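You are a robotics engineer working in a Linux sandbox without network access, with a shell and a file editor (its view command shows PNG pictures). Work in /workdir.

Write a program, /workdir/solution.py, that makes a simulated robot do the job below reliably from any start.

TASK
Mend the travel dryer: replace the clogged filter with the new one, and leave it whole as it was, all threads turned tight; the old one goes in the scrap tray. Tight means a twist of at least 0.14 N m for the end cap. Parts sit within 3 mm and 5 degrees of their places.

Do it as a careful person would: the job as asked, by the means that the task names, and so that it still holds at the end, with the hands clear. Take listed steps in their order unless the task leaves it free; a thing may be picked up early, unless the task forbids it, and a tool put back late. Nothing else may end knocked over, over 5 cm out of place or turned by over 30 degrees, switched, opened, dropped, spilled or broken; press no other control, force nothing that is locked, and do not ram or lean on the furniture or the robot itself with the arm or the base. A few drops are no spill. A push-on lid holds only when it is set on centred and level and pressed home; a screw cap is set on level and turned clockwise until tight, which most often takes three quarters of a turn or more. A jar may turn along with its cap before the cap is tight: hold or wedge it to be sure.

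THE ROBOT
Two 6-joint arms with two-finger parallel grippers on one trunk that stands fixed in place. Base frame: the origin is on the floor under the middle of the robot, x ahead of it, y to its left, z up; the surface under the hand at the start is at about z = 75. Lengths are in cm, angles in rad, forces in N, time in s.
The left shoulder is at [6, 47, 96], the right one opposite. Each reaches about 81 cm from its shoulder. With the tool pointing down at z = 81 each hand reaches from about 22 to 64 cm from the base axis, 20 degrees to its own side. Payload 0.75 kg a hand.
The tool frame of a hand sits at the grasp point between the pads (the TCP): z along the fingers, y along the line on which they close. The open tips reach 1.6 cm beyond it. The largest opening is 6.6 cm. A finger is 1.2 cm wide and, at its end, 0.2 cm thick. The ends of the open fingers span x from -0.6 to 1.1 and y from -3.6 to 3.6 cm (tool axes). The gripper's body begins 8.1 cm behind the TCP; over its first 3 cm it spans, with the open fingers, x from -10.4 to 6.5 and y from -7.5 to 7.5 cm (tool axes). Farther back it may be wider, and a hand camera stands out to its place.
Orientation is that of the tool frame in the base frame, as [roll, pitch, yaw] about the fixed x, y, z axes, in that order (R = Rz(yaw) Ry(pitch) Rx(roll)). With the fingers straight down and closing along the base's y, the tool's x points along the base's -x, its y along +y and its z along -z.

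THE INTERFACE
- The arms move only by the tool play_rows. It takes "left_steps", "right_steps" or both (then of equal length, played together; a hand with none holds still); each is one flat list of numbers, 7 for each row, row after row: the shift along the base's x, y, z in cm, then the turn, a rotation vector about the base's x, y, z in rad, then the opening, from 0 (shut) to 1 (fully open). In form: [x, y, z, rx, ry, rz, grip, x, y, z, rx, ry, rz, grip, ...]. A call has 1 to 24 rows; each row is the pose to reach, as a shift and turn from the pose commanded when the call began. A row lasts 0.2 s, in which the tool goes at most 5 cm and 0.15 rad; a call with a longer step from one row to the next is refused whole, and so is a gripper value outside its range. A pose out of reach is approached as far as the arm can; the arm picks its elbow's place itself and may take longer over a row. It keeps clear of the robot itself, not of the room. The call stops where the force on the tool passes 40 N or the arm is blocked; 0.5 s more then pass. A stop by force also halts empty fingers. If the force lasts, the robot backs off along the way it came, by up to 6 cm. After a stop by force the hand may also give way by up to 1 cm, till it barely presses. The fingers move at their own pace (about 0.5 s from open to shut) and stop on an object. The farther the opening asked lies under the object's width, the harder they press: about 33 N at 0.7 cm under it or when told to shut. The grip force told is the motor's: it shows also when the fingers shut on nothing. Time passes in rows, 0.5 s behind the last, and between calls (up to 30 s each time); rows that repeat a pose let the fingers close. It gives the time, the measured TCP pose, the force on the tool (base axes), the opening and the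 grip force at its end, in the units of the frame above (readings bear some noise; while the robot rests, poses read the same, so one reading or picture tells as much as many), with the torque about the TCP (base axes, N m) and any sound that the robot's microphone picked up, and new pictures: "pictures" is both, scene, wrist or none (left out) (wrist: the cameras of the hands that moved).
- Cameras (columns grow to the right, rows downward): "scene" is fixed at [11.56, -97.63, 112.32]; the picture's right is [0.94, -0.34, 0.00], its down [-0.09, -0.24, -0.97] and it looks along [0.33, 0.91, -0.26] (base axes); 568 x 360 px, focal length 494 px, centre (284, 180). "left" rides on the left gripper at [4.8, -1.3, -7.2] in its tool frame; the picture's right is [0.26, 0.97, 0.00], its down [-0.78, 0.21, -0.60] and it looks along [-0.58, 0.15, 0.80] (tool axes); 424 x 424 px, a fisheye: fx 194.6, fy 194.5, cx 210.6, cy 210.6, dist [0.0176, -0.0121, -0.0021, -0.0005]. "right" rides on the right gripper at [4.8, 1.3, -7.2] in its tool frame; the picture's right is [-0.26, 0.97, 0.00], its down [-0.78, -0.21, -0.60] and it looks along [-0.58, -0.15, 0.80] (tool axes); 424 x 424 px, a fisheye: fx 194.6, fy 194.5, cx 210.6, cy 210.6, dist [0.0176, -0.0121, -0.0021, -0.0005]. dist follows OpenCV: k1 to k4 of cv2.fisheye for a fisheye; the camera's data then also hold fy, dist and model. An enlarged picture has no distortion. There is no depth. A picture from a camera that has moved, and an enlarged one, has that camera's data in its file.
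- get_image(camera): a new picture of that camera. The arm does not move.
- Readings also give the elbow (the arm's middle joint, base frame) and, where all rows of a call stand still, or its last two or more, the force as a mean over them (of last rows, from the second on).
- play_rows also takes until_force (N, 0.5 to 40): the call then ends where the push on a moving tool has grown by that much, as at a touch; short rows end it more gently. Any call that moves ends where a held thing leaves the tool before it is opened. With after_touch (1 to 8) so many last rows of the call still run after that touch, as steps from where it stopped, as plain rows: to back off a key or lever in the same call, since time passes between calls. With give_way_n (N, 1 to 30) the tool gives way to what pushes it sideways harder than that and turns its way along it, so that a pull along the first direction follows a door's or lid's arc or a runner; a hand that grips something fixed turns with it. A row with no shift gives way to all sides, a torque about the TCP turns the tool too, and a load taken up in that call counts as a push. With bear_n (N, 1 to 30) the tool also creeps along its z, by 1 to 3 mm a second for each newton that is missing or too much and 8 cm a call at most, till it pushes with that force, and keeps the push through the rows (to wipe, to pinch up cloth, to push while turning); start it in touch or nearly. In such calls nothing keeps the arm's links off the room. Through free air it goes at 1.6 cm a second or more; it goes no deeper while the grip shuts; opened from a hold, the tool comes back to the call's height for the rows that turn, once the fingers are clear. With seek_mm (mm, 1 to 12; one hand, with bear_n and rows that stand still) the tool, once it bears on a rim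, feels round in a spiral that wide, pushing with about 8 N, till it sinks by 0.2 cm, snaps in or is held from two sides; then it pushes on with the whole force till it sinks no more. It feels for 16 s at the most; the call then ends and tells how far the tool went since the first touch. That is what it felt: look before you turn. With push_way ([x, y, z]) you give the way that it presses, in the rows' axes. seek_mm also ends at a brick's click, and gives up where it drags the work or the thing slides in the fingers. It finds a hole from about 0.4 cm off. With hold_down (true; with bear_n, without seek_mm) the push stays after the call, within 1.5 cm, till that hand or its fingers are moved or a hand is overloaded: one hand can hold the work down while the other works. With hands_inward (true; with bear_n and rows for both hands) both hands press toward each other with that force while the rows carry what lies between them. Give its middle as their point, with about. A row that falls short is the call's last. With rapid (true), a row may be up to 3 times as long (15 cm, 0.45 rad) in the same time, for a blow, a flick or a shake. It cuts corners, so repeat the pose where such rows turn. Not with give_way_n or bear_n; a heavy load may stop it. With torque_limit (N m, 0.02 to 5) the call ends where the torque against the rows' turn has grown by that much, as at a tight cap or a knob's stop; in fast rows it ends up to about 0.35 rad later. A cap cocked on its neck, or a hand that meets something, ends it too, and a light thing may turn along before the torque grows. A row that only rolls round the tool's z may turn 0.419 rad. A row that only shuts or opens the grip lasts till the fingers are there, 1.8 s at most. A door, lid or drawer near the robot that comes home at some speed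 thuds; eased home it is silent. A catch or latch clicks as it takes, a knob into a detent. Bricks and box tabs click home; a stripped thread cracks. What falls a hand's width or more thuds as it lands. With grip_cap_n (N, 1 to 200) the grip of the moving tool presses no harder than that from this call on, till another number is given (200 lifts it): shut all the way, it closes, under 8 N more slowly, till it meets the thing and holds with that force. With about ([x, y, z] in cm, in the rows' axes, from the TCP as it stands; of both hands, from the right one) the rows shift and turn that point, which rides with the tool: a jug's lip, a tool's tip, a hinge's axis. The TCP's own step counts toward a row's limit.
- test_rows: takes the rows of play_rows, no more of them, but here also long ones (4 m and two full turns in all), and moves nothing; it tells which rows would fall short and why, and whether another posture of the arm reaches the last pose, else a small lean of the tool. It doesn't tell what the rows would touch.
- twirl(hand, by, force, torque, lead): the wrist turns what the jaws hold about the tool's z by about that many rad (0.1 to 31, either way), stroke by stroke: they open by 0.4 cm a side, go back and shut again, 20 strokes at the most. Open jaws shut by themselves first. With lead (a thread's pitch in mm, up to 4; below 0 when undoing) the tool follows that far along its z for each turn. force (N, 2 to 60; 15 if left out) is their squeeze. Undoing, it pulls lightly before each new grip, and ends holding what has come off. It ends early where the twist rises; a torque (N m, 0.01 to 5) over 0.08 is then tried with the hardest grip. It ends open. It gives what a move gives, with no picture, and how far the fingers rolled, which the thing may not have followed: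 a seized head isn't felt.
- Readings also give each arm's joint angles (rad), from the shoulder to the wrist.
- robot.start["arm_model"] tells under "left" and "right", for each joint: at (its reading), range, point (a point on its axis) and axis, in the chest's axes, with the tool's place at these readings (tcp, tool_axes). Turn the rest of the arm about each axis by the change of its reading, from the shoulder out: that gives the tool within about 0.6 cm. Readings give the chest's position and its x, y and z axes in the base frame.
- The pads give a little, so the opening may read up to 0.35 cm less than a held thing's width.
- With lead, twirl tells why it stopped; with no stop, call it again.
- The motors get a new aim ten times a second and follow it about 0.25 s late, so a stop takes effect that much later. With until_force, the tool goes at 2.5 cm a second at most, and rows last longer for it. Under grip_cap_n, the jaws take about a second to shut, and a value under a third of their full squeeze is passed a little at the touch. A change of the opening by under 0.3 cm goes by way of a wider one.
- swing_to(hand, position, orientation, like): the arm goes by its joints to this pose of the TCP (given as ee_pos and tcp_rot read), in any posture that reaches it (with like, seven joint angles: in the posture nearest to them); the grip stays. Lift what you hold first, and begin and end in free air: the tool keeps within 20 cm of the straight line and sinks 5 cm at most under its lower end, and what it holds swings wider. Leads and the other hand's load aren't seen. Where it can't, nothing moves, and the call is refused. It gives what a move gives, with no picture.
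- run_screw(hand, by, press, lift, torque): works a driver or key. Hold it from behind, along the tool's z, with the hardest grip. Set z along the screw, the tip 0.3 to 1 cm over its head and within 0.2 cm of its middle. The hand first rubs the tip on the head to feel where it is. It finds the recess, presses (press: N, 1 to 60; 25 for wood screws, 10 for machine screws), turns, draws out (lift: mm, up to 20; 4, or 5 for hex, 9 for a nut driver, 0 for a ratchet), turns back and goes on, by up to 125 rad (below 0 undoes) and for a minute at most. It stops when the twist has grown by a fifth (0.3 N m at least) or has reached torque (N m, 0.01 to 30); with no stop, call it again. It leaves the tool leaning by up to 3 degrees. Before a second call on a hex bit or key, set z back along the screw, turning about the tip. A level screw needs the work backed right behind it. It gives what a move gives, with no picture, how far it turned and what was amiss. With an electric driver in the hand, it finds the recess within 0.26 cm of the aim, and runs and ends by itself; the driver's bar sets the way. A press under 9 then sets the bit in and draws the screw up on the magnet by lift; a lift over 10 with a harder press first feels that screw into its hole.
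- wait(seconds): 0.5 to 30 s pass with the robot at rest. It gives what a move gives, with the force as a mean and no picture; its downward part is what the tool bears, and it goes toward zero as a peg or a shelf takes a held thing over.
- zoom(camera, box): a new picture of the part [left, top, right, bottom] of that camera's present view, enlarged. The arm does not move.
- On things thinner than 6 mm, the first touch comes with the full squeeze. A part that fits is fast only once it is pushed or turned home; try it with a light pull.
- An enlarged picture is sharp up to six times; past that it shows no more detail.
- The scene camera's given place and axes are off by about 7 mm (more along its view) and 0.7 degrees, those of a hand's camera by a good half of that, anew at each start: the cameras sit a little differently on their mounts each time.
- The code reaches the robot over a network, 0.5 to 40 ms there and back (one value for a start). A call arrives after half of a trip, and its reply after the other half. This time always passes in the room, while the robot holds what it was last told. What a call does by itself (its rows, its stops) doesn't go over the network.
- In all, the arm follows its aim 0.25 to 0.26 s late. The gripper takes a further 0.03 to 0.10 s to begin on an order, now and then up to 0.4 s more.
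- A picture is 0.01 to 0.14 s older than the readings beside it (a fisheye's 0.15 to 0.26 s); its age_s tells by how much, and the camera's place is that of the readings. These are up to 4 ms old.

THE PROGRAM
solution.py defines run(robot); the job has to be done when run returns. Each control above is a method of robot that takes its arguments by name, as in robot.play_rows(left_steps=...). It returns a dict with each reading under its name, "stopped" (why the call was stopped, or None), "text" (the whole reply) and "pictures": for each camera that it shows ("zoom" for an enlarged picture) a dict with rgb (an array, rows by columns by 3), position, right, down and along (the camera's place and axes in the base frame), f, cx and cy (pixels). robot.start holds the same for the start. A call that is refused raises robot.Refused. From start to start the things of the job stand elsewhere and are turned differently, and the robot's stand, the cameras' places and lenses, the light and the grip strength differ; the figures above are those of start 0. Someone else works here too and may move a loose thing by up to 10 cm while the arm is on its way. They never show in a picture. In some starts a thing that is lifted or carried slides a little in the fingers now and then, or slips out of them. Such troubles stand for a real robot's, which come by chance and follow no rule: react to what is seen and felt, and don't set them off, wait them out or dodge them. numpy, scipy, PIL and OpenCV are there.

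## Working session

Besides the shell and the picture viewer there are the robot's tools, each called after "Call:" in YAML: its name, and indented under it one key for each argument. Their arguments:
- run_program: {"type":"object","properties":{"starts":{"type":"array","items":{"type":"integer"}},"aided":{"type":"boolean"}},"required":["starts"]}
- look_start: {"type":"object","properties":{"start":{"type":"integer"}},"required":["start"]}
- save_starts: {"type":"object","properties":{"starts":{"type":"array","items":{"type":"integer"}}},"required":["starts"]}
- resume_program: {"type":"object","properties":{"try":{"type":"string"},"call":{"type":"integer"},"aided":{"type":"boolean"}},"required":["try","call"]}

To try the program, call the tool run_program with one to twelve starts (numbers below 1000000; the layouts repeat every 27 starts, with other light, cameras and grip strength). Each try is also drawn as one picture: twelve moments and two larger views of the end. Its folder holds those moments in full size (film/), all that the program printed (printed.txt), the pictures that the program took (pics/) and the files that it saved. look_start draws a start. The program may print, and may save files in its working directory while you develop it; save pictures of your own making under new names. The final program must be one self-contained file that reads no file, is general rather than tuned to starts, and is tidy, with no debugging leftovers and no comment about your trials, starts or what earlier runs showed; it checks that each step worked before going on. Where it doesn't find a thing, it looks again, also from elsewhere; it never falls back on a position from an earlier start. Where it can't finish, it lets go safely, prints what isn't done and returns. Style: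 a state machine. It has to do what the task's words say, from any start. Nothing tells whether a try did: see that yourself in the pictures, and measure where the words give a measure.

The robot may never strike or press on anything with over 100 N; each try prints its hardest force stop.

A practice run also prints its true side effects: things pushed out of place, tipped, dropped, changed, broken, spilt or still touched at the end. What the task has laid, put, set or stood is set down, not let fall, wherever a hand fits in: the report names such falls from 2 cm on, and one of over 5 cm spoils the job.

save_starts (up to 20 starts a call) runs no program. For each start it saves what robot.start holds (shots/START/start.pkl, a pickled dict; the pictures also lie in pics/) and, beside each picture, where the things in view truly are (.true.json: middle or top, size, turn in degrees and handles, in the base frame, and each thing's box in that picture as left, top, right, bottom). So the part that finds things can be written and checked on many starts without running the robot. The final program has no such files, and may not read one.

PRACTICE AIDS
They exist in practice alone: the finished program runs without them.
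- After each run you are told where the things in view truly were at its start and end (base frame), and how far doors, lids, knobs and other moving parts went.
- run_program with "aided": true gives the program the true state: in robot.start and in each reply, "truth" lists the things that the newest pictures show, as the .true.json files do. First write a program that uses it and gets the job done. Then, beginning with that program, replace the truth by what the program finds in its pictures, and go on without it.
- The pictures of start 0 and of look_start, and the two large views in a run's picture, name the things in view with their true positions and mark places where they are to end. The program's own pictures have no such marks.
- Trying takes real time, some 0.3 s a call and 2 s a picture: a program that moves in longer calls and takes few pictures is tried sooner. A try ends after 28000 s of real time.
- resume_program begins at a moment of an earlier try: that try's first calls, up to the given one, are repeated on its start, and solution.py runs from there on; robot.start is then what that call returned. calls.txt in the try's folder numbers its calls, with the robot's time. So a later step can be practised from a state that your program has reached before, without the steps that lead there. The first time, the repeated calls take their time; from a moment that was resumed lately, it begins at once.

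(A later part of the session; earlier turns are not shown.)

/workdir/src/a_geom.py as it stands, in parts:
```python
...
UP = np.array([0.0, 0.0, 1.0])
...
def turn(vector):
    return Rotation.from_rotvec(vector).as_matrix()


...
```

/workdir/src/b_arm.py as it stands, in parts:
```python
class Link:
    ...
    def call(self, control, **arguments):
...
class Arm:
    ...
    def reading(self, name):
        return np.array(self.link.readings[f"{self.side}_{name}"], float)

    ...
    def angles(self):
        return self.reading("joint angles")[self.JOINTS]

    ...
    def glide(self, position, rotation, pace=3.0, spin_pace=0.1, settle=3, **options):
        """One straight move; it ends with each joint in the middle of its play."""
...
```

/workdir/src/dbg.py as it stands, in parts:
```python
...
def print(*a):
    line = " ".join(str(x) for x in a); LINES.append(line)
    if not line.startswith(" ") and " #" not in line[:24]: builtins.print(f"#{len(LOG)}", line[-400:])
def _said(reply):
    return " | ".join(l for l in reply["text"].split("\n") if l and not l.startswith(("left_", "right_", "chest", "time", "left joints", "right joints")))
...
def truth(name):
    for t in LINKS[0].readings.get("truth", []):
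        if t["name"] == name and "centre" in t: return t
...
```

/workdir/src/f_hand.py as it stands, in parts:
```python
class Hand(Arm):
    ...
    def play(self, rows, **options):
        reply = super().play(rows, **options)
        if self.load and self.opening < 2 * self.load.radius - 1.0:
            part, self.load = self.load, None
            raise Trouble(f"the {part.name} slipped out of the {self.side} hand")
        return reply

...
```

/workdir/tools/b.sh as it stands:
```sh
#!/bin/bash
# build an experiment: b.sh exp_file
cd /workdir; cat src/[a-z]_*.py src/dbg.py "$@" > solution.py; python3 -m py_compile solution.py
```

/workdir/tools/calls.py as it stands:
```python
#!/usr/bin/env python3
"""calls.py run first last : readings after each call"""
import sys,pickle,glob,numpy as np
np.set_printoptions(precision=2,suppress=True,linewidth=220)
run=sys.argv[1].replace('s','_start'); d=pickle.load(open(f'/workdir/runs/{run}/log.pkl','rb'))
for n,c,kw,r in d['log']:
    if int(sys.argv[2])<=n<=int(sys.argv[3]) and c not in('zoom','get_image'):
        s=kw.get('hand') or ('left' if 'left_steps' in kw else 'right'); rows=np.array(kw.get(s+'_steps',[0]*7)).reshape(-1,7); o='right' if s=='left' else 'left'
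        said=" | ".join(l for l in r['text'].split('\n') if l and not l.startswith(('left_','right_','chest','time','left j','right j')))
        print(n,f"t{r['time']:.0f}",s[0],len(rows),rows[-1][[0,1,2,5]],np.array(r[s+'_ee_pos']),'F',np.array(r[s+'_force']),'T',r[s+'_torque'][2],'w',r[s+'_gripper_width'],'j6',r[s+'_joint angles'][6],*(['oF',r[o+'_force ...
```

```bash
cd /workdir && python3 tools/calls.py 024s21 36 68 -o; echo; python3 tools/calls.py 024s21 107 110 -o; python3 tools/calls.py 024s21 150 152 -o; echo; python3 tools/calls.py 024s0 36 90 -o | cut -c1-200
```

```text
36 t62 l 3 [0. 0. 0. 0.] [32.23  8.27 93.24] F [ 1.9 -2.6  1.6] T 0.08 w 5.72 j6 -2.815 oF [-0.4, -2.0, 0.7] [27.01 -2.3  86.13] 
37 t66 l 17 [0.   0.   0.07 1.42] [32.13  8.1  93.35] F [ 0.4 -1.5  0.3] T -0.14 w 5.72 j6 -1.381 oF [-0.8, -0.4, -0.4] [26.89 -2.22 86.15] 
38 t70 l 17 [0.1  0.17 0.03 1.43] [32.03  8.25 93.45] F [-1.5  2.1 -0.6] T -0.08 w 5.72 j6 0.044 oF [-2.0, -1.7, 1.3] [26.75 -2.11 86.15] 
39 t74 l 17 [ 0.2   0.02 -0.01  1.43] [32.15  8.35 93.59] F [-3.9  6.  -3.2] T -0.12 w 5.72 j6 1.468 oF [-1.0, -0.4, -1.3] [26.75 -2.12 86.1 ] 
40 t78 l 17 [ 0.08 -0.08 -0.08  1.42] [32.13  8.35 93.58] F [-1.6  3.6  0.9] T -0.1 w 5.75 j6 2.896 oF [-0.9, -1.4, 0.0] [26.91 -2.2  86.07] 
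41 t79 l 3 [0. 0. 0. 0.] [32.22  8.35 93.58] F [-3.   5.8 -1. ] T -0.03 w 6.61 j6 2.897 oF [-0.4, -0.5, 0.5] [26.92 -2.19 86.08] 
42 t81 l 9 [0.  0.  3.6 0. ] [32.33  8.39 96.51] F [ 0.3 -1.5 -1.9] T 0.12 w 6.61 j6 2.896 oF [0.0, -0.7, 0.0] [26.93 -2.18 86.09] 
43 t85 l 16 [ 0.    0.    0.   -5.72] [32.39  8.01 96.36] F [  6.3 -10.5   1.5] T 0.08 w 6.61 j6 -2.829 oF [-0.6, 0.1, 1.0] [26.95 -2.17 86.11] 
44 t87 l 5 [-0.26  0.32  0.36  0.  ] [32.16  8.5  97.04] F [ 5.1 -7.1  0.5] T 0.04 w 6.61 j6 -2.859 oF [0.0, 0.3, -0.5] [26.96 -2.16 86.11] 
46 t90 l 12 [-0.03 -0.16 -3.72  0.01] [32.15  8.54 93.76] F [-1.   1.8 -0.2] T -0.04 w 6.61 j6 -2.857 oF [-0.1, -0.2, 0.2] [26.97 -2.18 86.14] 
48 t92 l 5 [ 0.02 -0.14 -0.39  0.01] [32.16  8.51 93.2 ] F [-3.3  2.8 -1.2] T -0.03 w 6.61 j6 -2.85 oF [0.2, 0.2, -0.4] [26.98 -2.17 86.14] 
50 t94 l 3 [0. 0. 0. 0.] [32.17  8.46 93.2 ] F [ 3.5 -3.7  2.5] T -0.06 w 5.82 j6 -2.85 oF [-0.7, -0.3, 0.3] [27.01 -2.19 86.15] 
51 t98 l 17 [0.   0.   0.07 1.42] [31.77  8.29 93.3 ] F [-5.9  7.3  0.8] T -0.08 w 5.83 j6 -1.403 oF [-0.3, 1.1, -0.6] [26.67 -2.02 86.14] 
52 t102 l 17 [0.4  0.17 0.04 1.43] [31.97  8.36 93.38] F [-6.4  7.3 -0.1] T -0.17 w 5.79 j6 0.009 oF [0.0, 1.1, 0.1] [26.63 -1.96 86.19] 
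53 t106 l 17 [0.2  0.1  0.02 1.43] [32.35  8.51 93.48] F [-6.2  8.8 -2.4] T -0.12 w 5.83 j6 1.435 oF [-0.2, 1.0, 0.2] [26.77 -2.04 86.14] 
54 t110 l 17 [-0.18 -0.05 -0.01  1.42] [32.27  8.54 93.42] F [ 2.1 -3.6  4.3] T -0.13 w 5.79 j6 2.859 oF [-0.5, -1.1, 0.8] [26.97 -2.13 86.14] 
55 t111 l 3 [0. 0. 0. 0.] [32.34  8.55 93.42] F [-1.5  2.   0.1] T -0.07 w 6.57 j6 2.862 oF [0.0, 0.0, 0.3] [26.97 -2.13 86.15] 
56 t113 l 9 [0.  0.  3.6 0. ] [32.48  8.52 96.41] F [ 0.1 -0.7 -1.7] T 0.04 w 6.57 j6 2.862 oF [-0.4, 1.1, 0.1] [26.97 -2.13 86.15] 
57 t117 l 16 [ 0.    0.    0.   -5.69] [32.63  8.39 96.31] F [  6.6 -10.6   1.3] T 0.1 w 6.57 j6 -2.827 oF [0.4, 0.1, -0.7] [26.97 -2.13 86.15] 
58 t119 l 5 [-0.35  0.09  0.59  0.  ] [32.25  8.49 97.16] F [ 4.8 -7.9  1.3] T 0.06 w 6.57 j6 -2.855 oF [-1.1, 0.2, 0.4] [26.97 -2.13 86.15] 
60 t122 l 12 [-0.1  -0.11 -3.61  0.01] [32.08  8.72 93.88] F [-2.8  5.1 -1.6] T 0.0 w 6.57 j6 -2.848 oF [-0.5, 0.3, -0.1] [26.97 -2.13 86.15] 
62 t124 l 5 [ 0.09 -0.28 -0.24  0.01] [32.21  8.44 93.52] F [-2.5  4.3 -1.8] T -0.02 w 6.57 j6 -2.834 oF [0.8, 0.1, -0.1] [26.97 -2.13 86.15] 
64 t126 l 3 [0. 0. 0. 0.] [32.2   8.43 93.53] F [-3.3  2.9  0. ] T 0.03 w 5.71 j6 -2.834 oF [-1.4, -0.7, -0.9] [26.97 -2.13 86.15] 
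65 t130 l 17 [0.   0.   0.07 1.42] [32.27  8.15 94.12] F [ 2.  -1.8  2.5] T -0.09 w 5.71 j6 -1.396 oF [-0.4, 0.9, 0.6] [26.98 -2.12 86.15] 
66 t134 l 17 [-0.07  0.28 -0.45  1.43] [32.01  8.76 93.6 ] F [-3.3  6.9  1.9] T -0.74 w 5.69 j6 0.005 oF [-0.5, -1.2, 0.4] [27.04 -2.16 86.12] 
67 t137 l 17 [ 0.19 -0.33  0.13  1.44] [30.22  7.29 93.7 ] F [-2.6  2.7 -0.9] T 0.08 w 0.0 j6 1.288 oF [0.7, 1.4, -0.2] [28.21 -2.38 86.45] stopped in row 15 (left hand): the held thing left the tool; the commanded pose is now the measured one
68 t139 l 3 [0. 0. 0. 0.] [30.32  7.31 93.71] F [-0.1  1.5  0. ] T -0.04 w 6.58 j6 1.285 oF [0.0, 1.0, 1.1] [28.21 -2.39 86.44] 

107 t209 l 3 [0. 0. 0. 0.] [33.72  7.81 93.66] F [0.1 1.5 0.3] T -0.05 w 5.82 j6 -2.838 oF [0.1, -0.5, 0.1] [28.06 -2.32 86.35] 
108 t213 l 17 [0.   0.   0.07 1.42] [33.73  7.78 94.16] F [-5.6  9.4  1.6] T -0.03 w 5.82 j6 -1.4 oF [0.9, 0.6, 0.0] [28.06 -2.31 86.35] 
109 t217 l 17 [-0.01  0.03 -0.36  1.43] [33.91  8.4  93.92] F [-6.  12.9  2.5] T -0.25 w 4.32 j6 0.017 oF [1.1, -3.3, 0.1] [29.15 -2.97 86.24] 
110 t219 l 3 [0. 0. 0. 0.] [33.72  7.91 93.74] F [-4.9  7.8 -0.3] T -0.12 w 6.59 j6 0.024 oF [1.3, -1.5, 0.9] [28.66 -2.7  86.24] 
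150 t292 l 3 [0. 0. 0. 0.] [34.36  7.53 93.43] F [ 6.7 -9.   0.4] T -0.05 w 5.8 j6 -2.841 oF [0.8, 0.9, -0.1] [28.26 -2.44 86.13] 
151 t296 l 17 [0.   0.   0.07 1.42] [36.19  9.17 94.35] F [ 0.5 11.4  5.2] T -0.21 w 1.49 j6 -1.407 oF [-4.0, -7.6, 0.3] [27.85 -2.72 85.66] 
152 t298 l 3 [0. 0. 0. 0.] [34.45  7.67 94.08] F [-5.9  7.2 -1.4] T -0.03 w 6.63 j6 -1.405 oF [-1.0, -1.9, 0.2] [27.82 -2.66 85.68] 

37 t63 l 11 [ 0.   0.   0.  -3.9] [ 29.01   5.69 100.24] F [ 2.8 -3.8  2.3] T 0.08 w 6.62 j6 -2.831 oF [1.5, 1.0, 0.3] [30.72 -5.66 86.89] 
38 t65 l 7 [-1.42 -0.84 -3.44 -0.  ] [27.44  4.83 96.31] F [ 2.9 -6.2  1.3] T -0.03 w 6.62 j6 -2.813 oF [0.4, 0.2, 0.6] [30.72 -5.66 86.89] 
40 t68 l 10 [-0.08  0.01 -2.77  0.01] [27.27  4.94 93.87] F [ 0.7 -2.   0.3] T -0.03 w 6.62 j6 -2.805 oF [0.6, 1.1, 0.6] [30.72 -5.66 86.89] 
42 t70 l 5 [ 0.07 -0.08 -0.31  0.  ] [27.31  4.93 93.57] F [-0.2  0.2  0. ] T -0.01 w 6.62 j6 -2.8 oF [0.7, 0.8, 0.1] [30.72 -5.66 86.89] 
44 t72 l 5 [ 0.05 -0.14 -0.02  0.  ] [27.32  4.72 93.43] F [ 1.3 -2.7  0.5] T 0.03 w 6.62 j6 -2.801 oF [1.2, 0.3, 0.1] [30.72 -5.66 86.89] 
46 t74 l 3 [0. 0. 0. 0.] [27.41  4.76 93.43] F [-0.9 -1.2 -0.3] T 0.02 w 5.74 j6 -2.801 oF [1.0, 0.6, -0.5] [30.72 -5.67 86.88] 
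47 t78 l 17 [0.   0.   0.07 1.42] [27.17  4.78 93.61] F [-4.7  8.7 -3.6] T -0.07 w 5.74 j6 -1.356 oF [-0.6, -0.1, -1.0] [30.5  -5.51 86.94] 
48 t82 l 17 [ 0.24 -0.02 -0.04  1.43] [27.15  4.76 93.57] F [-5.3  9.4 -3.8] T -0.11 w 5.74 j6 0.059 oF [-1.1, 0.1, 0.2] [30.51 -5.56 86.92] 
49 t86 l 17 [0.26 0.   0.06 1.43] [27.44  4.72 93.73] F [-2.6  3.7 -3. ] T -0.12 w 5.74 j6 1.496 oF [0.7, -0.3, -1.7] [30.71 -5.61 86.92] 
50 t90 l 17 [-0.03  0.04 -0.03  1.42] [27.39  4.77 93.69] F [-4.3  4.8  0.3] T -0.06 w 5.7 j6 2.911 oF [0.1, -0.3, -0.6] [30.74 -5.63 86.93] 
51 t91 l 3 [0. 0. 0. 0.] [27.5   4.74 93.7 ] F [-3.4  3.8  0. ] T 0.07 w 6.63 j6 2.911 oF [1.5, 0.4, 0.2] [30.74 -5.63 86.92] 
52 t94 l 9 [0.  0.  3.6 0. ] [27.71  4.58 96.76] F [ 0.3 -3.9  0.3] T 0.08 w 6.63 j6 2.909 oF [-0.2, 0.4, -0.8] [30.75 -5.64 86.92] 
53 t97 l 16 [ 0.    0.    0.   -5.76] [28.    4.59 96.6 ] F [  5.7 -10.6   1.5] T 0.08 w 6.63 j6 -2.826 oF [0.8, -0.1, 0.5] [30.75 -5.64 86.92] 
54 t99 l 5 [-0.64  0.29  0.5  -0.  ] [27.27  4.89 97.36] F [ 3.8 -6.7  0.3] T 0.05 w 6.63 j6 -2.85 oF [0.4, 1.5, -0.9] [30.75 -5.64 86.91] 
56 t102 l 12 [ 0.07  0.01 -3.54  0.01] [27.18  5.01 94.18] F [-1.8  1.1  0.3] T 0.06 w 6.63 j6 -2.84 oF [-0.5, 0.7, 0.4] [30.75 -5.64 86.91] 
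58 t104 l 5 [ 0.14 -0.15 -0.37  0.  ] [27.27  4.88 93.77] F [-2.   3.7 -1. ] T 0.07 w 6.63 j6 -2.84 oF [0.1, -0.2, -0.6] [30.75 -5.64 86.91] 
60 t106 l 3 [0. 0. 0. 0.] [27.3   4.92 93.77] F [-1.9  2.7 -0.1] T 0.03 w 5.81 j6 -2.84 oF [0.0, 0.8, 0.4] [30.74 -5.65 86.91] 
61 t110 l 17 [0.   0.   0.07 1.42] [27.01  4.77 93.98] F [-4.6  6.7  0.3] T -0.1 w 5.81 j6 -1.405 oF [-0.1, 2.6, -0.9] [30.52 -5.48 87.  ] 
62 t114 l 17 [ 0.29  0.15 -0.07  1.44] [27.06  4.86 93.97] F [-4.3  6.7  0.2] T -0.15 w 5.81 j6 0.026 oF [-0.5, 2.3, 0.2] [30.42 -5.39 87.02] 
63 t118 l 17 [0.24 0.06 0.   1.42] [27.39  4.89 94.07] F [-5.   7.2 -1.8] T -0.12 w 5.8 j6 1.443 oF [0.5, 1.2, -0.1] [30.61 -5.51 86.96] 
64 t122 l 17 [-0.09  0.03 -0.03  1.43] [27.37  5.   94.01] F [-2.2  2.7  1.7] T -0.12 w 5.8 j6 2.875 oF [1.2, 1.0, 0.1] [30.72 -5.59 86.94] 
65 t123 l 3 [0. 0. 0. 0.] [27.63  4.95 94.  ] F [-0.7 -0.6  2.4] T 0.01 w 6.59 j6 2.875 oF [-0.2, 0.6, 0.5] [30.71 -5.59 86.94] 
66 t126 l 9 [0.  0.  3.6 0. ] [27.8   4.85 97.  ] F [ 3.  -7.1 -0.3] T -0.07 w 6.59 j6 2.871 oF [0.0, 1.3, -1.0] [30.71 -5.6  86.93] 
67 t129 l 16 [ 0.    0.    0.   -5.72] [28.1   4.93 96.79] F [ 5.5 -9.4  0.3] T 0.06 w 6.59 j6 -2.826 oF [0.1, 1.6, -0.2] [30.71 -5.6  86.93] 
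68 t131 l 5 [-0.72 -0.01  0.57 -0.  ] [27.14  4.98 97.6 ] F [ 1.8 -3.9  0.1] T 0.06 w 6.59 j6 -2.843 oF [0.2, 2.3, -0.1] [30.71 -5.61 86.93] 
70 t134 l 12 [ 0.14 -0.08 -3.5   0.01] [27.19  4.98 94.49] F [-0.1 -0.6 -0.4] T 0.03 w 6.59 j6 -2.834 oF [0.6, 0.7, -0.3] [30.71 -5.61 86.93] 
72 t136 l 5 [ 0.15 -0.12 -0.39 -0.  ] [27.32  4.93 93.99] F [-1.4  3.1 -0.2] T 0.03 w 6.59 j6 -2.834 oF [0.9, 1.3, 0.0] [30.71 -5.61 86.93] 
74 t138 l 3 [0. 0. 0. 0.] [27.31  4.96 93.99] F [-1.8  2.2  0.1] T 0.05 w 5.7 j6 -2.834 oF [0.4, 0.6, 0.2] [30.72 -5.61 86.93] 
75 t142 l 17 [0.   0.   0.07 1.42] [27.16  4.93 94.44] F [-4.1  6.3 -0.4] T -0.06 w 5.7 j6 -1.398 oF [0.6, 1.1, -0.3] [30.6  -5.52 86.94] 
76 t146 l 17 [ 0.15  0.03 -0.31  1.43] [27.3   4.77 94.09] F [-3.3  5.7 -0.6] T 0.0 w 5.7 j6 0.026 oF [-0.9, 2.0, 0.4] [30.56 -5.48 86.96] 
77 t150 l 17 [0.01 0.19 0.1  1.42] [27.45  4.96 94.11] F [ 0.9 -2.8  2. ] T -0.03 w 5.7 j6 1.442 oF [-0.1, 1.6, -0.3] [30.55 -5.48 86.95] 
78 t154 l 17 [-0.14  0.    0.15  1.43] [27.28  5.07 94.15] F [-2.8  4.6 -2.1] T -0.11 w 5.7 j6 2.868 oF [-0.3, 1.8, 0.0] [30.59 -5.53 86.93] 
79 t156 l 9 [0. 0. 1. 0.] [27.48  5.11 94.89] F [ 2.8 -3.8  1. ] T -0.07 w 5.7 j6 2.871 oF [0.1, 1.5, -0.6] [30.59 -5.53 86.93] 
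81 t160 l 11 [0.  0.  3.5 0. ] [27.52  5.07 98.1 ] F [ 2.9 -5.1  0. ] T -0.04 w 5.7 j6 2.873 oF [-0.5, 0.7, -0.6] [30.59 -5.54 86.92] 
82 t161 l 6 [ 0.    0.    0.   -1.97] [27.14  5.15 98.66] F [-5.   7.9 -3.1] T 0.06 w 5.7 j6 0.895 oF [0.8, 0.6, -0.6] [30.59 -5.54 86.92] 
83 t164 l 11 [16.86 18.7   3.34  0.2 ] [ 44.28  23.74 101.79] F [-5.8  2.9 -2.8] T 0.05 w 5.7 j6 0.536 oF [0.2, 0.6, -0.3] [30.59 -5.55 86.92] 
85 t167 l 11 [-15.75   1.57 -20.16  -0.77] [28.41 25.55 82.37] F [-1.3  0.3  1. ] T 0.06 w 5.7 j6 -0.065 oF [-1.2, 0.5, 0.1] [30.6  -5.56 86.92] 
87 t169 l 8 [ 0.13 -0.26 -3.43 -0.  ] [28.47 25.3  78.79] F [-1.6  2.2 -0.6] T 0.01 w 5.7 j6 -0.038 oF [-0.2, 0.9, 1.3] [30.6  -5.56 86.92] 
88 t172 l 10 [0. 0. 0. 0.] [28.71 25.01 77.51] F [-0.1  0.2  5.1] T 0.07 w 5.7 j6 -0.04 oF [-0.7, 1.5, -0.3] [30.6  -5.57 86.92] 
89 t174 l 3 [0. 0. 0. 0.] [28.77 24.98 77.51] F [ 1.2 -0.8  0.3] T -0.02 w 6.6 j6 -0.04 oF [0.0, 0.9, 0.7] [30.6  -5.57 86.91] 
90 t176 l 9 [0.  0.  3.6 0. ] [28.65 25.1  80.73] F [ 1.6 -1.2 -0.7] T 0.03 w 6.6 j6 -0.038 oF [0.3, 0.8, -0.2] [30.6  -5.57 86.91] 
```

```bash
cd /workdir && cat > src/exp12.py <<'EOF'

RESUME=("024_start21","unscrew_cap")
def show(job, tag):
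    h=job.left; job.link.call("get_image", camera="scene")
    c=truth("end cap"); d=truth("cordless travel dryer")
    builtins.print(tag, "hand", h.position, "j6 %.2f"%h.angles[5], "w", h.opening, "F", h.reading("force"), "T", h.reading("torque")[2], "cap", c and (c["centre"], round(c["yaw"]), c["tilt"]), "dryer", d and (d["centre"], d["tilt"]), "rF", job.right.reading("force"))
def experiment(job, state):
    h=job.left; h.correction=turn(np.radians([-2.7,0.6,0])); h.grip=0
    show(job,"start")
    for i in range(22):
        r=h.play([np.r_[0,0,0.005,0.1*UP],np.r_[0,0,0.01,0.2*UP]]); s=_said(r)
        show(job,f"{i} {s[:80]}")
    for i in range(6):
        r=h.play([np.r_[0,0,0.3,0,0,0]]*2); show(job,f"up {i} {_said(r)[:80]}")
EOF
tools/b.sh src/exp12.py
```

```text
(no output)
```

Call:
resume_program:
  try: "024_start21"
  call: 64
  aided: true

```text
start 21: the program ran to its end; ended at 154 s after 57 calls; force stops 0; side effects: hd body is still touched; hd cap is still touched; picture: runs/025_start21/film.png
truly, at the start (base frame, cm): cordless travel dryer middle [30.1, 4.1, 83.4], turned -116.0 degrees; new filter middle [27.1, 21.3, 76.5], turned -159.0 degrees; end cap middle [31.8, 7.6, 92.5], turned -116.0 degrees; scrap tray top [27.2, -17.5, 75.4], turned -57.0 degrees; scrap tray middle [27.2, -17.5, 76.4], turned -57.0 degrees; old toothbrush middle [51.0, 1.5, 75.8], turned -10.0 degrees; sponge middle [50.0, 25.0, 76.6]; brush-cleaning rake middle [50.1, 8.0, 75.7], turned 10.0 degrees; spray bottle trigger middle [65.3, 49.5, 97.5], turned to -0.0 degrees (shut 0.0, open 20.0); hair dryer plug middle [52.8, 47.5, 79.1], turned -90.0 degrees; lilac hairbrush middle [55.6, 16.0, 76.4], turned 3.0 degrees
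truly, at the end (base frame, cm): cordless travel dryer middle [30.0, 4.4, 83.4], turned -117.0 degrees; new filter middle [27.1, 21.3, 76.5], turned -159.0 degrees; mesh cage middle [31.5, 7.9, 92.8], turned -9.0 degrees; end cap middle [31.4, 7.8, 94.2], turned 69.0 degrees; scrap tray top [27.2, -17.5, 75.4], turned -57.0 degrees; scrap tray middle [27.2, -17.5, 76.4], turned -57.0 degrees; brush-cleaning rake middle [50.1, 8.0, 75.7], turned 10.0 degrees; old toothbrush middle [51.0, 1.5, 75.8], turned -10.0 degrees; sponge middle [50.0, 25.0, 76.6]; lilac hairbrush middle [55.6, 16.0, 76.4], turned 3.0 degrees; plastic cup middle [65.5, 25.0, 80.0], turned -90.0 degrees; dryer leaflet middle [66.5, -23.5, 88.3], turned -90.0 degrees
truly, parts that move: spray bottle trigger turns from 0 (shut) to 20 (open) degrees: -0 at the start, -0 to -0 on the way, -0 at the end
6 cap ([31.3, 7.9, 93.6], -46, 2) dryer ([30.0, 4.4, 83.4], 0) rF [0.4 1.  0.2]
12  hand [31.94  8.12 94.15] j6 -0.23 w 5.68 F [-5.3  7.6 -0.2] T -0.14 cap ([31.3, 7.9, 93.6], -35, 2) dryer ([30.0, 4.4, 83.4], 0) rF [0.8 0.9 0.5]
13  hand [32.02  8.15 94.13] j6 -0.04 w 5.68 F [-2.   3.2  0.3] T -0.13 cap ([31.3, 7.9, 93.6], -23, 2) dryer ([30.0, 4.4, 83.4], 0) rF [-0.8  1.1 -0.1]
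14  hand [32.02  8.23 94.17] j6 0.17 w 5.68 F [-4.9  7.6 -0.3] T -0.14 cap ([31.3, 7.9, 93.6], -12, 2) dryer ([30.0, 4.4, 83.4], 0) rF [0.5 1.8 0.1]
15  hand [32.07  8.22 94.16] j6 0.36 w 5.68 F [-3.5  6.4 -0.5] T -0.16 cap ([31.3, 7.8, 93.6], 0, 2) dryer ([30.0, 4.4, 83.4], 0) rF [0.9 0.1 1.2]
16  hand [32.12  8.16 94.13] j6 0.56 w 5.68 F [-1.3  1.8  0.4] T -0.11 cap ([31.3, 7.7, 93.6], 11, 2) dryer ([30.0, 4.4, 83.4], 0) rF [0.7 0.3 1.1]
17  hand [32.15  8.18 94.13] j6 0.76 w 5.68 F [-1.   3.5 -0.5] T -0.14 cap ([31.3, 7.7, 93.6], 23, 2) dryer ([30.0, 4.4, 83.4], 0) rF [0.2 0.6 0.4]
18  hand [32.21  8.16 94.12] j6 0.95 w 5.68 F [ 1.1 -0.3  1.1] T -0.15 cap ([31.4, 7.6, 93.6], 34, 2) dryer ([30.0, 4.4, 83.4], 0) rF [0.2 0.3 0.2]
19  hand [32.26  8.11 94.09] j6 1.15 w 5.68 F [ 3.3 -4.8  2.6] T -0.14 cap ([31.4, 7.5, 93.6], 46, 2) dryer ([30.0, 4.4, 83.4], 0) rF [0.6 0.7 0.7]
20  hand [32.37  8.06 94.09] j6 1.35 w 5.68 F [ 6.6 -7.8  5.1] T -0.14 cap ([31.6, 7.4, 93.6], 57, 2) dryer ([30.0, 4.4, 83.4], 0) rF [0.5 1.6 0. ]
21  hand [32.39  8.08 94.09] j6 1.55 w 5.68 F [ 3.  -4.5  2. ] T -0.15 cap ([31.6, 7.4, 93.6], 69, 2) dryer ([30.0, 4.4, 83.4], 0) rF [-0.3  1.3 -0.2]
up 0  hand [32.36  8.1  94.1 ] j6 1.55 w 5.68 F [ 4.6 -5.6  1.9] T -0.13 cap ([31.6, 7.4, 93.6], 69, 2) dryer ([30.0, 4.4, 83.4], 0) rF [-0.3  1.7  1.5]
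up 1  hand [32.26  8.19 94.12] j6 1.55 w 5.68 F [ 3.5 -3.6 -0.5] T -0.12 cap ([31.5, 7.5, 93.6], 69, 2) dryer ([30.0, 4.4, 83.4], 0) rF [-0.2  1.3 -0.1]
up 2  hand [32.15  8.37 94.14] j6 1.55 w 5.68 F [ 1.9  0.2 -3.2] T -0.1 cap ([31.4, 7.7, 93.7], 69, 3) dryer ([30.0, 4.4, 83.4], 0) rF [-0.1  0.3 -0.8]
up 3  hand [32.16  8.47 94.28] j6 1.55 w 5.68 F [-0.6  0.6 -4.4] T -0.04 cap ([31.4, 7.8, 93.8], 69, 3) dryer ([30.0, 4.4, 83.4], 0) rF [-0.1  0.6 -0.1]
up 4  hand [32.15  8.46 94.57] j6 1.55 w 5.68 F [-1.1  2.6 -4.2] T -0.13 cap ([31.4, 7.8, 94.1], 69, 3) dryer ([30.0, 4.4, 83.4], 0) rF [0.3 1.2 0.5]
up 5  hand [32.16  8.5  94.69] j6 1.55 w 5.68 F [ 0.7 -0.2 -4.5] T -0.04 cap ([31.4, 7.8, 94.2], 69, 3) dryer ([30.0, 4.4, 83.4], 0) rF [0.9 0.3 0.6]
#57 cpu 2 calls 57
```

```bash
cd /workdir && head -14 runs/025_start21/printed.txt | cut -c1-200
```

```text
start hand [32.16  8.5  93.56] j6 -2.84 w 5.68 F [-5.   7.9 -0.6] T 0.02 cap ([31.8, 7.8, 93.0], 177, 0) dryer ([30.1, 4.3, 83.4], 0) rF [0.1 0.7 0. ]
0  hand [32.14  8.46 93.56] j6 -2.64 w 5.68 F [-3.4  4.5  0.5] T -0.12 cap ([31.8, 7.8, 93.1], -172, 0) dryer ([30.1, 4.3, 83.4], 0) rF [0.3 0.3 0.5]
1  hand [32.13  8.42 93.57] j6 -2.44 w 5.68 F [-1.8  3.4 -0.5] T -0.13 cap ([31.8, 7.8, 93.1], -160, 0) dryer ([30.1, 4.3, 83.4], 0) rF [0.2 1.  0. ]
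2  hand [32.01  8.35 93.66] j6 -2.23 w 5.68 F [-5.9  7.4 -1.5] T -0.17 cap ([31.7, 7.8, 93.1], -149, 1) dryer ([30.0, 4.4, 83.4], 0) rF [ 0.8  1.2 -0.3]
3  hand [32.02  8.29 93.65] j6 -2.03 w 5.68 F [-5.5  7.7 -0.2] T -0.14 cap ([31.7, 7.8, 93.1], -138, 1) dryer ([30.0, 4.4, 83.4], 0) rF [-0.1  0.5  0. ]
4  hand [32.04  8.2  93.72] j6 -1.83 w 5.68 F [-4.4  6.8 -1.3] T -0.11 cap ([31.7, 7.7, 93.2], -126, 1) dryer ([30.0, 4.4, 83.4], 1) rF [-0.6 -0.2 -0.9]
5  hand [32.04  8.21 93.74] j6 -1.62 w 5.68 F [-2.1  1.6 -0.2] T -0.1 cap ([31.7, 7.8, 93.2], -115, 1) dryer ([30.0, 4.4, 83.4], 0) rF [ 0.4  1.8 -0.2]
6  hand [32.04  8.23 93.93] j6 -1.42 w 5.68 F [-5.2  7.5 -2.1] T -0.11 cap ([31.7, 7.8, 93.4], -103, 1) dryer ([30.0, 4.4, 83.4], 0) rF [ 1.2  0.7 -0.3]
7  hand [32.01  8.23 94.02] j6 -1.22 w 5.68 F [-3.6  5.3 -1. ] T -0.11 cap ([31.6, 7.9, 93.5], -92, 1) dryer ([30.0, 4.4, 83.4], 0) rF [1.  1.7 0.3]
8  hand [31.99  8.21 94.07] j6 -1.02 w 5.68 F [-4.9  6.6 -1.3] T -0.15 cap ([31.5, 7.9, 93.6], -80, 2) dryer ([30.0, 4.4, 83.4], 0) rF [-0.1  0.9  0.4]
9  hand [31.95  8.16 94.08] j6 -0.83 w 5.68 F [-4.6  5.9  1. ] T -0.14 cap ([31.4, 7.9, 93.6], -69, 2) dryer ([30.0, 4.4, 83.4], 0) rF [ 0.6  1.7 -0.1]
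10  hand [31.9   8.21 94.13] j6 -0.62 w 5.68 F [-5.5  7.6  0.2] T -0.12 cap ([31.3, 8.0, 93.6], -58, 2) dryer ([30.0, 4.4, 83.4], 0) rF [-0.5  1.1 -1. ]
11  hand [31.89  8.14 94.15] j6 -0.43 w 5.68 F [-5.7  8.6  0.5] T -0.16 cap ([31.3, 7.9, 93.6], -46, 2) dryer ([30.0, 4.4, 83.4], 0) rF [0.4 1.  0.2]
12  hand [31.94  8.12 94.15] j6 -0.23 w 5.68 F [-5.3  7.6 -0.2] T -0.14 cap ([31.3, 7.9, 93.6], -35, 2) dryer ([30.0, 4.4, 83.4], 0) rF [0.8 0.9 0.5]
```

```bash
cd /workdir && cat > src/exp12.py <<'EOF'

RESUME=("024_start21","unscrew_cap")
def show(job, tag):
    h=job.left; job.link.call("get_image", camera="scene")
    c=truth("end cap"); d=truth("cordless travel dryer")
    builtins.print(tag, h.position, "%.2f"%h.angles[5], h.opening, h.reading("force"), h.reading("torque"), "cap", c and (c["centre"], round(c["yaw"]), c["tilt"]), d and (d["centre"], d["tilt"]))
def experiment(job, state):
    h=job.left; h.correction=turn(np.radians([-2.7,0.6,0])); h.grip=0
    show(job,"start")
    for i in range(12):
        r=h.play([np.r_[0,0,0.005,0.06*UP],np.r_[0,0,0.01,0.12*UP]]); s=_said(r)
        show(job,f"{i} {s[:80]}")
EOF
tools/b.sh src/exp12.py
```

```text
(no output)
```

Call:
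resume_program:
  try: "024_start21"
  call: 150
  aided: true

```text
start 21: the program ran to its end; ended at 308 s after 25 calls; force stops 0; side effects: hd body is still touched; hd cap is still touched; picture: runs/026_start21/film.png
truly, at the start (base frame, cm): cordless travel dryer middle [30.1, 4.1, 83.4], turned -116.0 degrees; new filter middle [27.1, 21.3, 76.5], turned -159.0 degrees; end cap middle [31.8, 7.6, 92.5], turned -116.0 degrees; scrap tray top [27.2, -17.5, 75.4], turned -57.0 degrees; scrap tray middle [27.2, -17.5, 76.4], turned -57.0 degrees; old toothbrush middle [51.0, 1.5, 75.8], turned -10.0 degrees; sponge middle [50.0, 25.0, 76.6]; brush-cleaning rake middle [50.1, 8.0, 75.7], turned 10.0 degrees; spray bottle trigger middle [65.3, 49.5, 97.5], turned to -0.0 degrees (shut 0.0, open 20.0); hair dryer plug middle [52.8, 47.5, 79.1], turned -90.0 degrees; lilac hairbrush middle [55.6, 16.0, 76.4], turned 3.0 degrees
truly, at the end (base frame, cm): cordless travel dryer middle [31.4, 3.8, 83.4], turned -119.0 degrees; new filter middle [27.1, 21.3, 76.5], turned -159.0 degrees; end cap middle [33.3, 7.2, 93.1], turned 40.0 degrees; scrap tray top [27.2, -17.5, 75.4], turned -57.0 degrees; scrap tray middle [27.2, -17.5, 76.4], turned -57.0 degrees; brush-cleaning rake middle [50.1, 8.0, 75.7], turned 10.0 degrees; old toothbrush middle [51.0, 1.5, 75.8], turned -10.0 degrees; sponge middle [50.0, 25.0, 76.6]; lilac hairbrush middle [55.6, 16.0, 76.4], turned 3.0 degrees; plastic cup middle [65.5, 25.0, 80.0], turned -90.0 degrees; dryer leaflet middle [66.5, -23.5, 88.3], turned -90.0 degrees
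truly, parts that move: spray bottle trigger turns from 0 (shut) to 20 (open) degrees: -0 at the start, -0 to -0 on the way, -0 at the end
start [36.52  7.62 96.12] -2.67 0.0 [ 1.4 -3.  17.9] [-0.11  0.13  0.09] cap ([33.3, 7.3, 93.1], 39, 0) ([31.4, 3.9, 83.4], 0)
0  [36.56  7.7  96.13] -2.56 0.0 [ 2.9 -4.9 20. ] [-0.07  0.15 -0.09] cap ([33.3, 7.3, 93.1], 40, 0) ([31.4, 3.9, 83.4], 0)
1  [36.57  7.71 96.14] -2.44 0.0 [-1.   1.9 16.3] [-0.21  0.03 -0.13] cap ([33.3, 7.3, 93.1], 40, 0) ([31.4, 3.9, 83.4], 0)
2  [36.58  7.75 96.14] -2.31 0.0 [-0.4  0.4 16.7] [-0.2   0.03 -0.1 ] cap ([33.3, 7.3, 93.1], 40, 0) ([31.4, 3.9, 83.4], 0)
3  [36.58  7.77 96.13] -2.20 0.0 [ 2.3 -2.5 17.8] [-0.13  0.1  -0.13] cap ([33.3, 7.3, 93.1], 40, 0) ([31.4, 3.9, 83.4], 0)
4  [36.59  7.8  96.12] -2.08 0.0 [ 2.4 -3.1 19.8] [-0.02  0.17 -0.07] cap ([33.3, 7.3, 93.1], 40, 0) ([31.4, 3.9, 83.4], 0)
5  [36.58  7.82 96.13] -1.95 0.0 [ 2.9 -3.1 19. ] [-0.08  0.15 -0.12] cap ([33.3, 7.3, 93.1], 40, 0) ([31.4, 3.9, 83.4], 0)
6  [36.57  7.87 96.13] -1.83 0.0 [ 3.6 -4.7 19.2] [-0.04  0.15 -0.11] cap ([33.3, 7.3, 93.1], 40, 0) ([31.4, 3.8, 83.4], 0)
7  [36.56  7.91 96.14] -1.71 0.0 [-2.4  3.9 15.4] [-0.25  0.02 -0.13] cap ([33.3, 7.3, 93.1], 41, 0) ([31.4, 3.8, 83.4], 0)
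8  [36.56  7.92 96.15] -1.58 0.0 [ 2.1 -2.9 19.5] [-0.03  0.17 -0.11] cap ([33.3, 7.2, 93.1], 41, 0) ([31.4, 3.8, 83.4], 0)
9  [36.57  7.93 96.14] -1.46 0.0 [-1.3  0.2 18.7] [-0.05  0.17 -0.13] cap ([33.3, 7.2, 93.1], 40, 0) ([31.4, 3.8, 83.4], 0)
10  [36.56  7.95 96.14] -1.34 0.0 [-2.8  1.8 16.8] [-0.19  0.07 -0.14] cap ([33.3, 7.2, 93.1], 40, 0) ([31.4, 3.8, 83.4], 0)
11  [36.55  7.97 96.14] -1.22 0.0 [-3.3  3.7 15.2] [-0.19  0.07 -0.13] cap ([33.3, 7.2, 93.1], 40, 0) ([31.4, 3.8, 83.4], 0)
#25 cpu 2 calls 25
```

```bash
cd /workdir && cat > src/exp12.py <<'EOF'

RESUME=("024_start21","unscrew_cap")
def show(job, tag):
    h=job.left; job.link.call("get_image", camera="scene")
    c=truth("end cap"); d=truth("cordless travel dryer")
    builtins.print(tag, h.position, "%.2f"%h.angles[5], h.opening, h.reading("force")[2], h.reading("torque")[2], "cap", c and (c["centre"], round(c["yaw"]), c["tilt"]), d and (d["centre"][2], d["tilt"]), job.right.reading("force")[2])
def experiment(job, state):
    h=job.left; h.correction=turn(np.radians([-2.7,0.6,0])); h.grip=0
    show(job,"start")
    h.glide(h.position+0.07*UP, turn(1.45*UP)@h.rotation, settle=1); show(job,"popped")
    for i in range(5):
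        r=h.play([np.r_[0,0,-0.2,0,0,0]]*2); show(job,f"down {i} {_said(r)[:60]}")
    for i in range(14):
        r=h.play([np.r_[0,0,0.005,0.06*UP],np.r_[0,0,0.01,0.12*UP]], torque_limit=0.4); s=_said(r)
        show(job,f"{i} {s[:60]}")
EOF
tools/b.sh src/exp12.py
```

```text
(no output)
```

Call:
resume_program:
  try: "024_start21"
  call: 64
  aided: true

```text
start 21: the program ran to its end; ended at 149 s after 41 calls; force stops 0; side effects: hd body is still touched; hd cap is still touched; picture: runs/027_start21/film.png
truly, at the start (base frame, cm): cordless travel dryer middle [30.1, 4.1, 83.4], turned -116.0 degrees; new filter middle [27.1, 21.3, 76.5], turned -159.0 degrees; end cap middle [31.8, 7.6, 92.5], turned -116.0 degrees; scrap tray top [27.2, -17.5, 75.4], turned -57.0 degrees; scrap tray middle [27.2, -17.5, 76.4], turned -57.0 degrees; old toothbrush middle [51.0, 1.5, 75.8], turned -10.0 degrees; sponge middle [50.0, 25.0, 76.6]; brush-cleaning rake middle [50.1, 8.0, 75.7], turned 10.0 degrees; spray bottle trigger middle [65.3, 49.5, 97.5], turned to -0.0 degrees (shut 0.0, open 20.0); hair dryer plug middle [52.8, 47.5, 79.1], turned -90.0 degrees; lilac hairbrush middle [55.6, 16.0, 76.4], turned 3.0 degrees
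truly, at the end (base frame, cm): cordless travel dryer middle [29.9, 4.4, 83.4], turned -117.0 degrees; new filter middle [27.1, 21.3, 76.5], turned -159.0 degrees; end cap middle [31.7, 7.8, 93.1], turned -4.0 degrees; scrap tray top [27.2, -17.5, 75.4], turned -57.0 degrees; scrap tray middle [27.2, -17.5, 76.4], turned -57.0 degrees; brush-cleaning rake middle [50.1, 8.0, 75.7], turned 10.0 degrees; old toothbrush middle [51.0, 1.5, 75.8], turned -10.0 degrees; sponge middle [50.0, 25.0, 76.6]; lilac hairbrush middle [55.6, 16.0, 76.4], turned 3.0 degrees; plastic cup middle [65.5, 25.0, 80.0], turned -90.0 degrees; dryer leaflet middle [66.5, -23.5, 88.3], turned -90.0 degrees
truly, parts that move: spray bottle trigger turns from 0 (shut) to 20 (open) degrees: -0 at the start, -0 to -0 on the way, -0 at the end
start [32.16  8.5  93.56] -2.84 5.68 -0.6 0.02 cap ([31.8, 7.8, 93.0], 177, 0) (83.4, 0) 0.0
popped [31.91  8.35 94.12] -1.37 5.68 0.2 -0.03 cap ([31.5, 8.0, 93.6], -100, 2) (83.4, 0) -0.1
down 0  [31.99  8.21 93.99] -1.37 5.68 1.5 -0.07 cap ([31.6, 7.9, 93.5], -100, 1) (83.4, 0) -0.4
down 1  [32.03  8.16 93.97] -1.37 5.68 3.8 -0.07 cap ([31.7, 7.8, 93.5], -100, 1) (83.4, 0) 0.6
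down 2  [32.08  8.12 93.76] -1.37 5.68 2.8 -0.05 cap ([31.7, 7.8, 93.2], -100, 1) (83.4, 0) 0.2
down 3  [32.09  8.12 93.68] -1.37 5.68 6.4 -0.05 cap ([31.7, 7.8, 93.2], -100, 1) (83.4, 0) -0.9
down 4  [32.1   8.12 93.68] -1.37 5.68 10.5 -0.08 cap ([31.7, 7.7, 93.1], -100, 1) (83.4, 0) 0.9
0  [32.11  8.14 93.68] -1.25 5.68 5.0 -0.11 cap ([31.7, 7.8, 93.1], -94, 1) (83.4, 0) 1.1
1  [32.07  8.16 93.68] -1.13 5.68 4.8 -0.13 cap ([31.7, 7.8, 93.1], -87, 1) (83.4, 0) 0.1
2  [32.09  8.16 93.68] -1.02 5.68 4.6 -0.14 cap ([31.7, 7.8, 93.1], -80, 1) (83.4, 0) -0.5
3  [32.12  8.15 93.68] -0.90 5.68 4.9 -0.18 cap ([31.7, 7.9, 93.1], -73, 1) (83.4, 0) -0.4
4  [32.16  8.14 93.66] -0.78 5.68 4.0 -0.19 cap ([31.7, 7.9, 93.1], -66, 1) (83.4, 0) 0.1
5  [32.19  8.13 93.67] -0.66 5.68 5.2 -0.16 cap ([31.7, 7.9, 93.1], -59, 1) (83.4, 0) 0.0
6  [32.22  8.13 93.69] -0.54 5.68 5.1 -0.11 cap ([31.7, 7.8, 93.1], -53, 1) (83.4, 0) 0.3
7  [32.24  8.14 93.69] -0.41 5.68 6.3 -0.14 cap ([31.6, 7.8, 93.2], -45, 1) (83.4, 0) 0.3
8  [32.3   8.1  93.68] -0.30 5.68 9.1 -0.14 cap ([31.7, 7.8, 93.1], -39, 1) (83.4, 0) 0.2
9  [32.33  8.12 93.69] -0.18 5.68 3.4 -0.17 cap ([31.7, 7.8, 93.2], -32, 1) (83.4, 0) 0.5
10  [32.34  8.13 93.7 ] -0.06 5.68 4.8 -0.14 cap ([31.7, 7.8, 93.1], -25, 1) (83.4, 0) -0.1
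11  [32.37  8.15 93.7 ] 0.06 5.68 7.6 -0.12 cap ([31.7, 7.8, 93.2], -18, 1) (83.4, 0) -0.7
12  [32.39  8.17 93.7 ] 0.18 5.68 6.0 -0.15 cap ([31.7, 7.8, 93.1], -11, 1) (83.4, 0) 0.5
13  [32.43  8.21 93.69] 0.29 5.68 3.7 -0.17 cap ([31.7, 7.8, 93.1], -4, 1) (83.4, 0) 0.7
#41 cpu 2 calls 41
```

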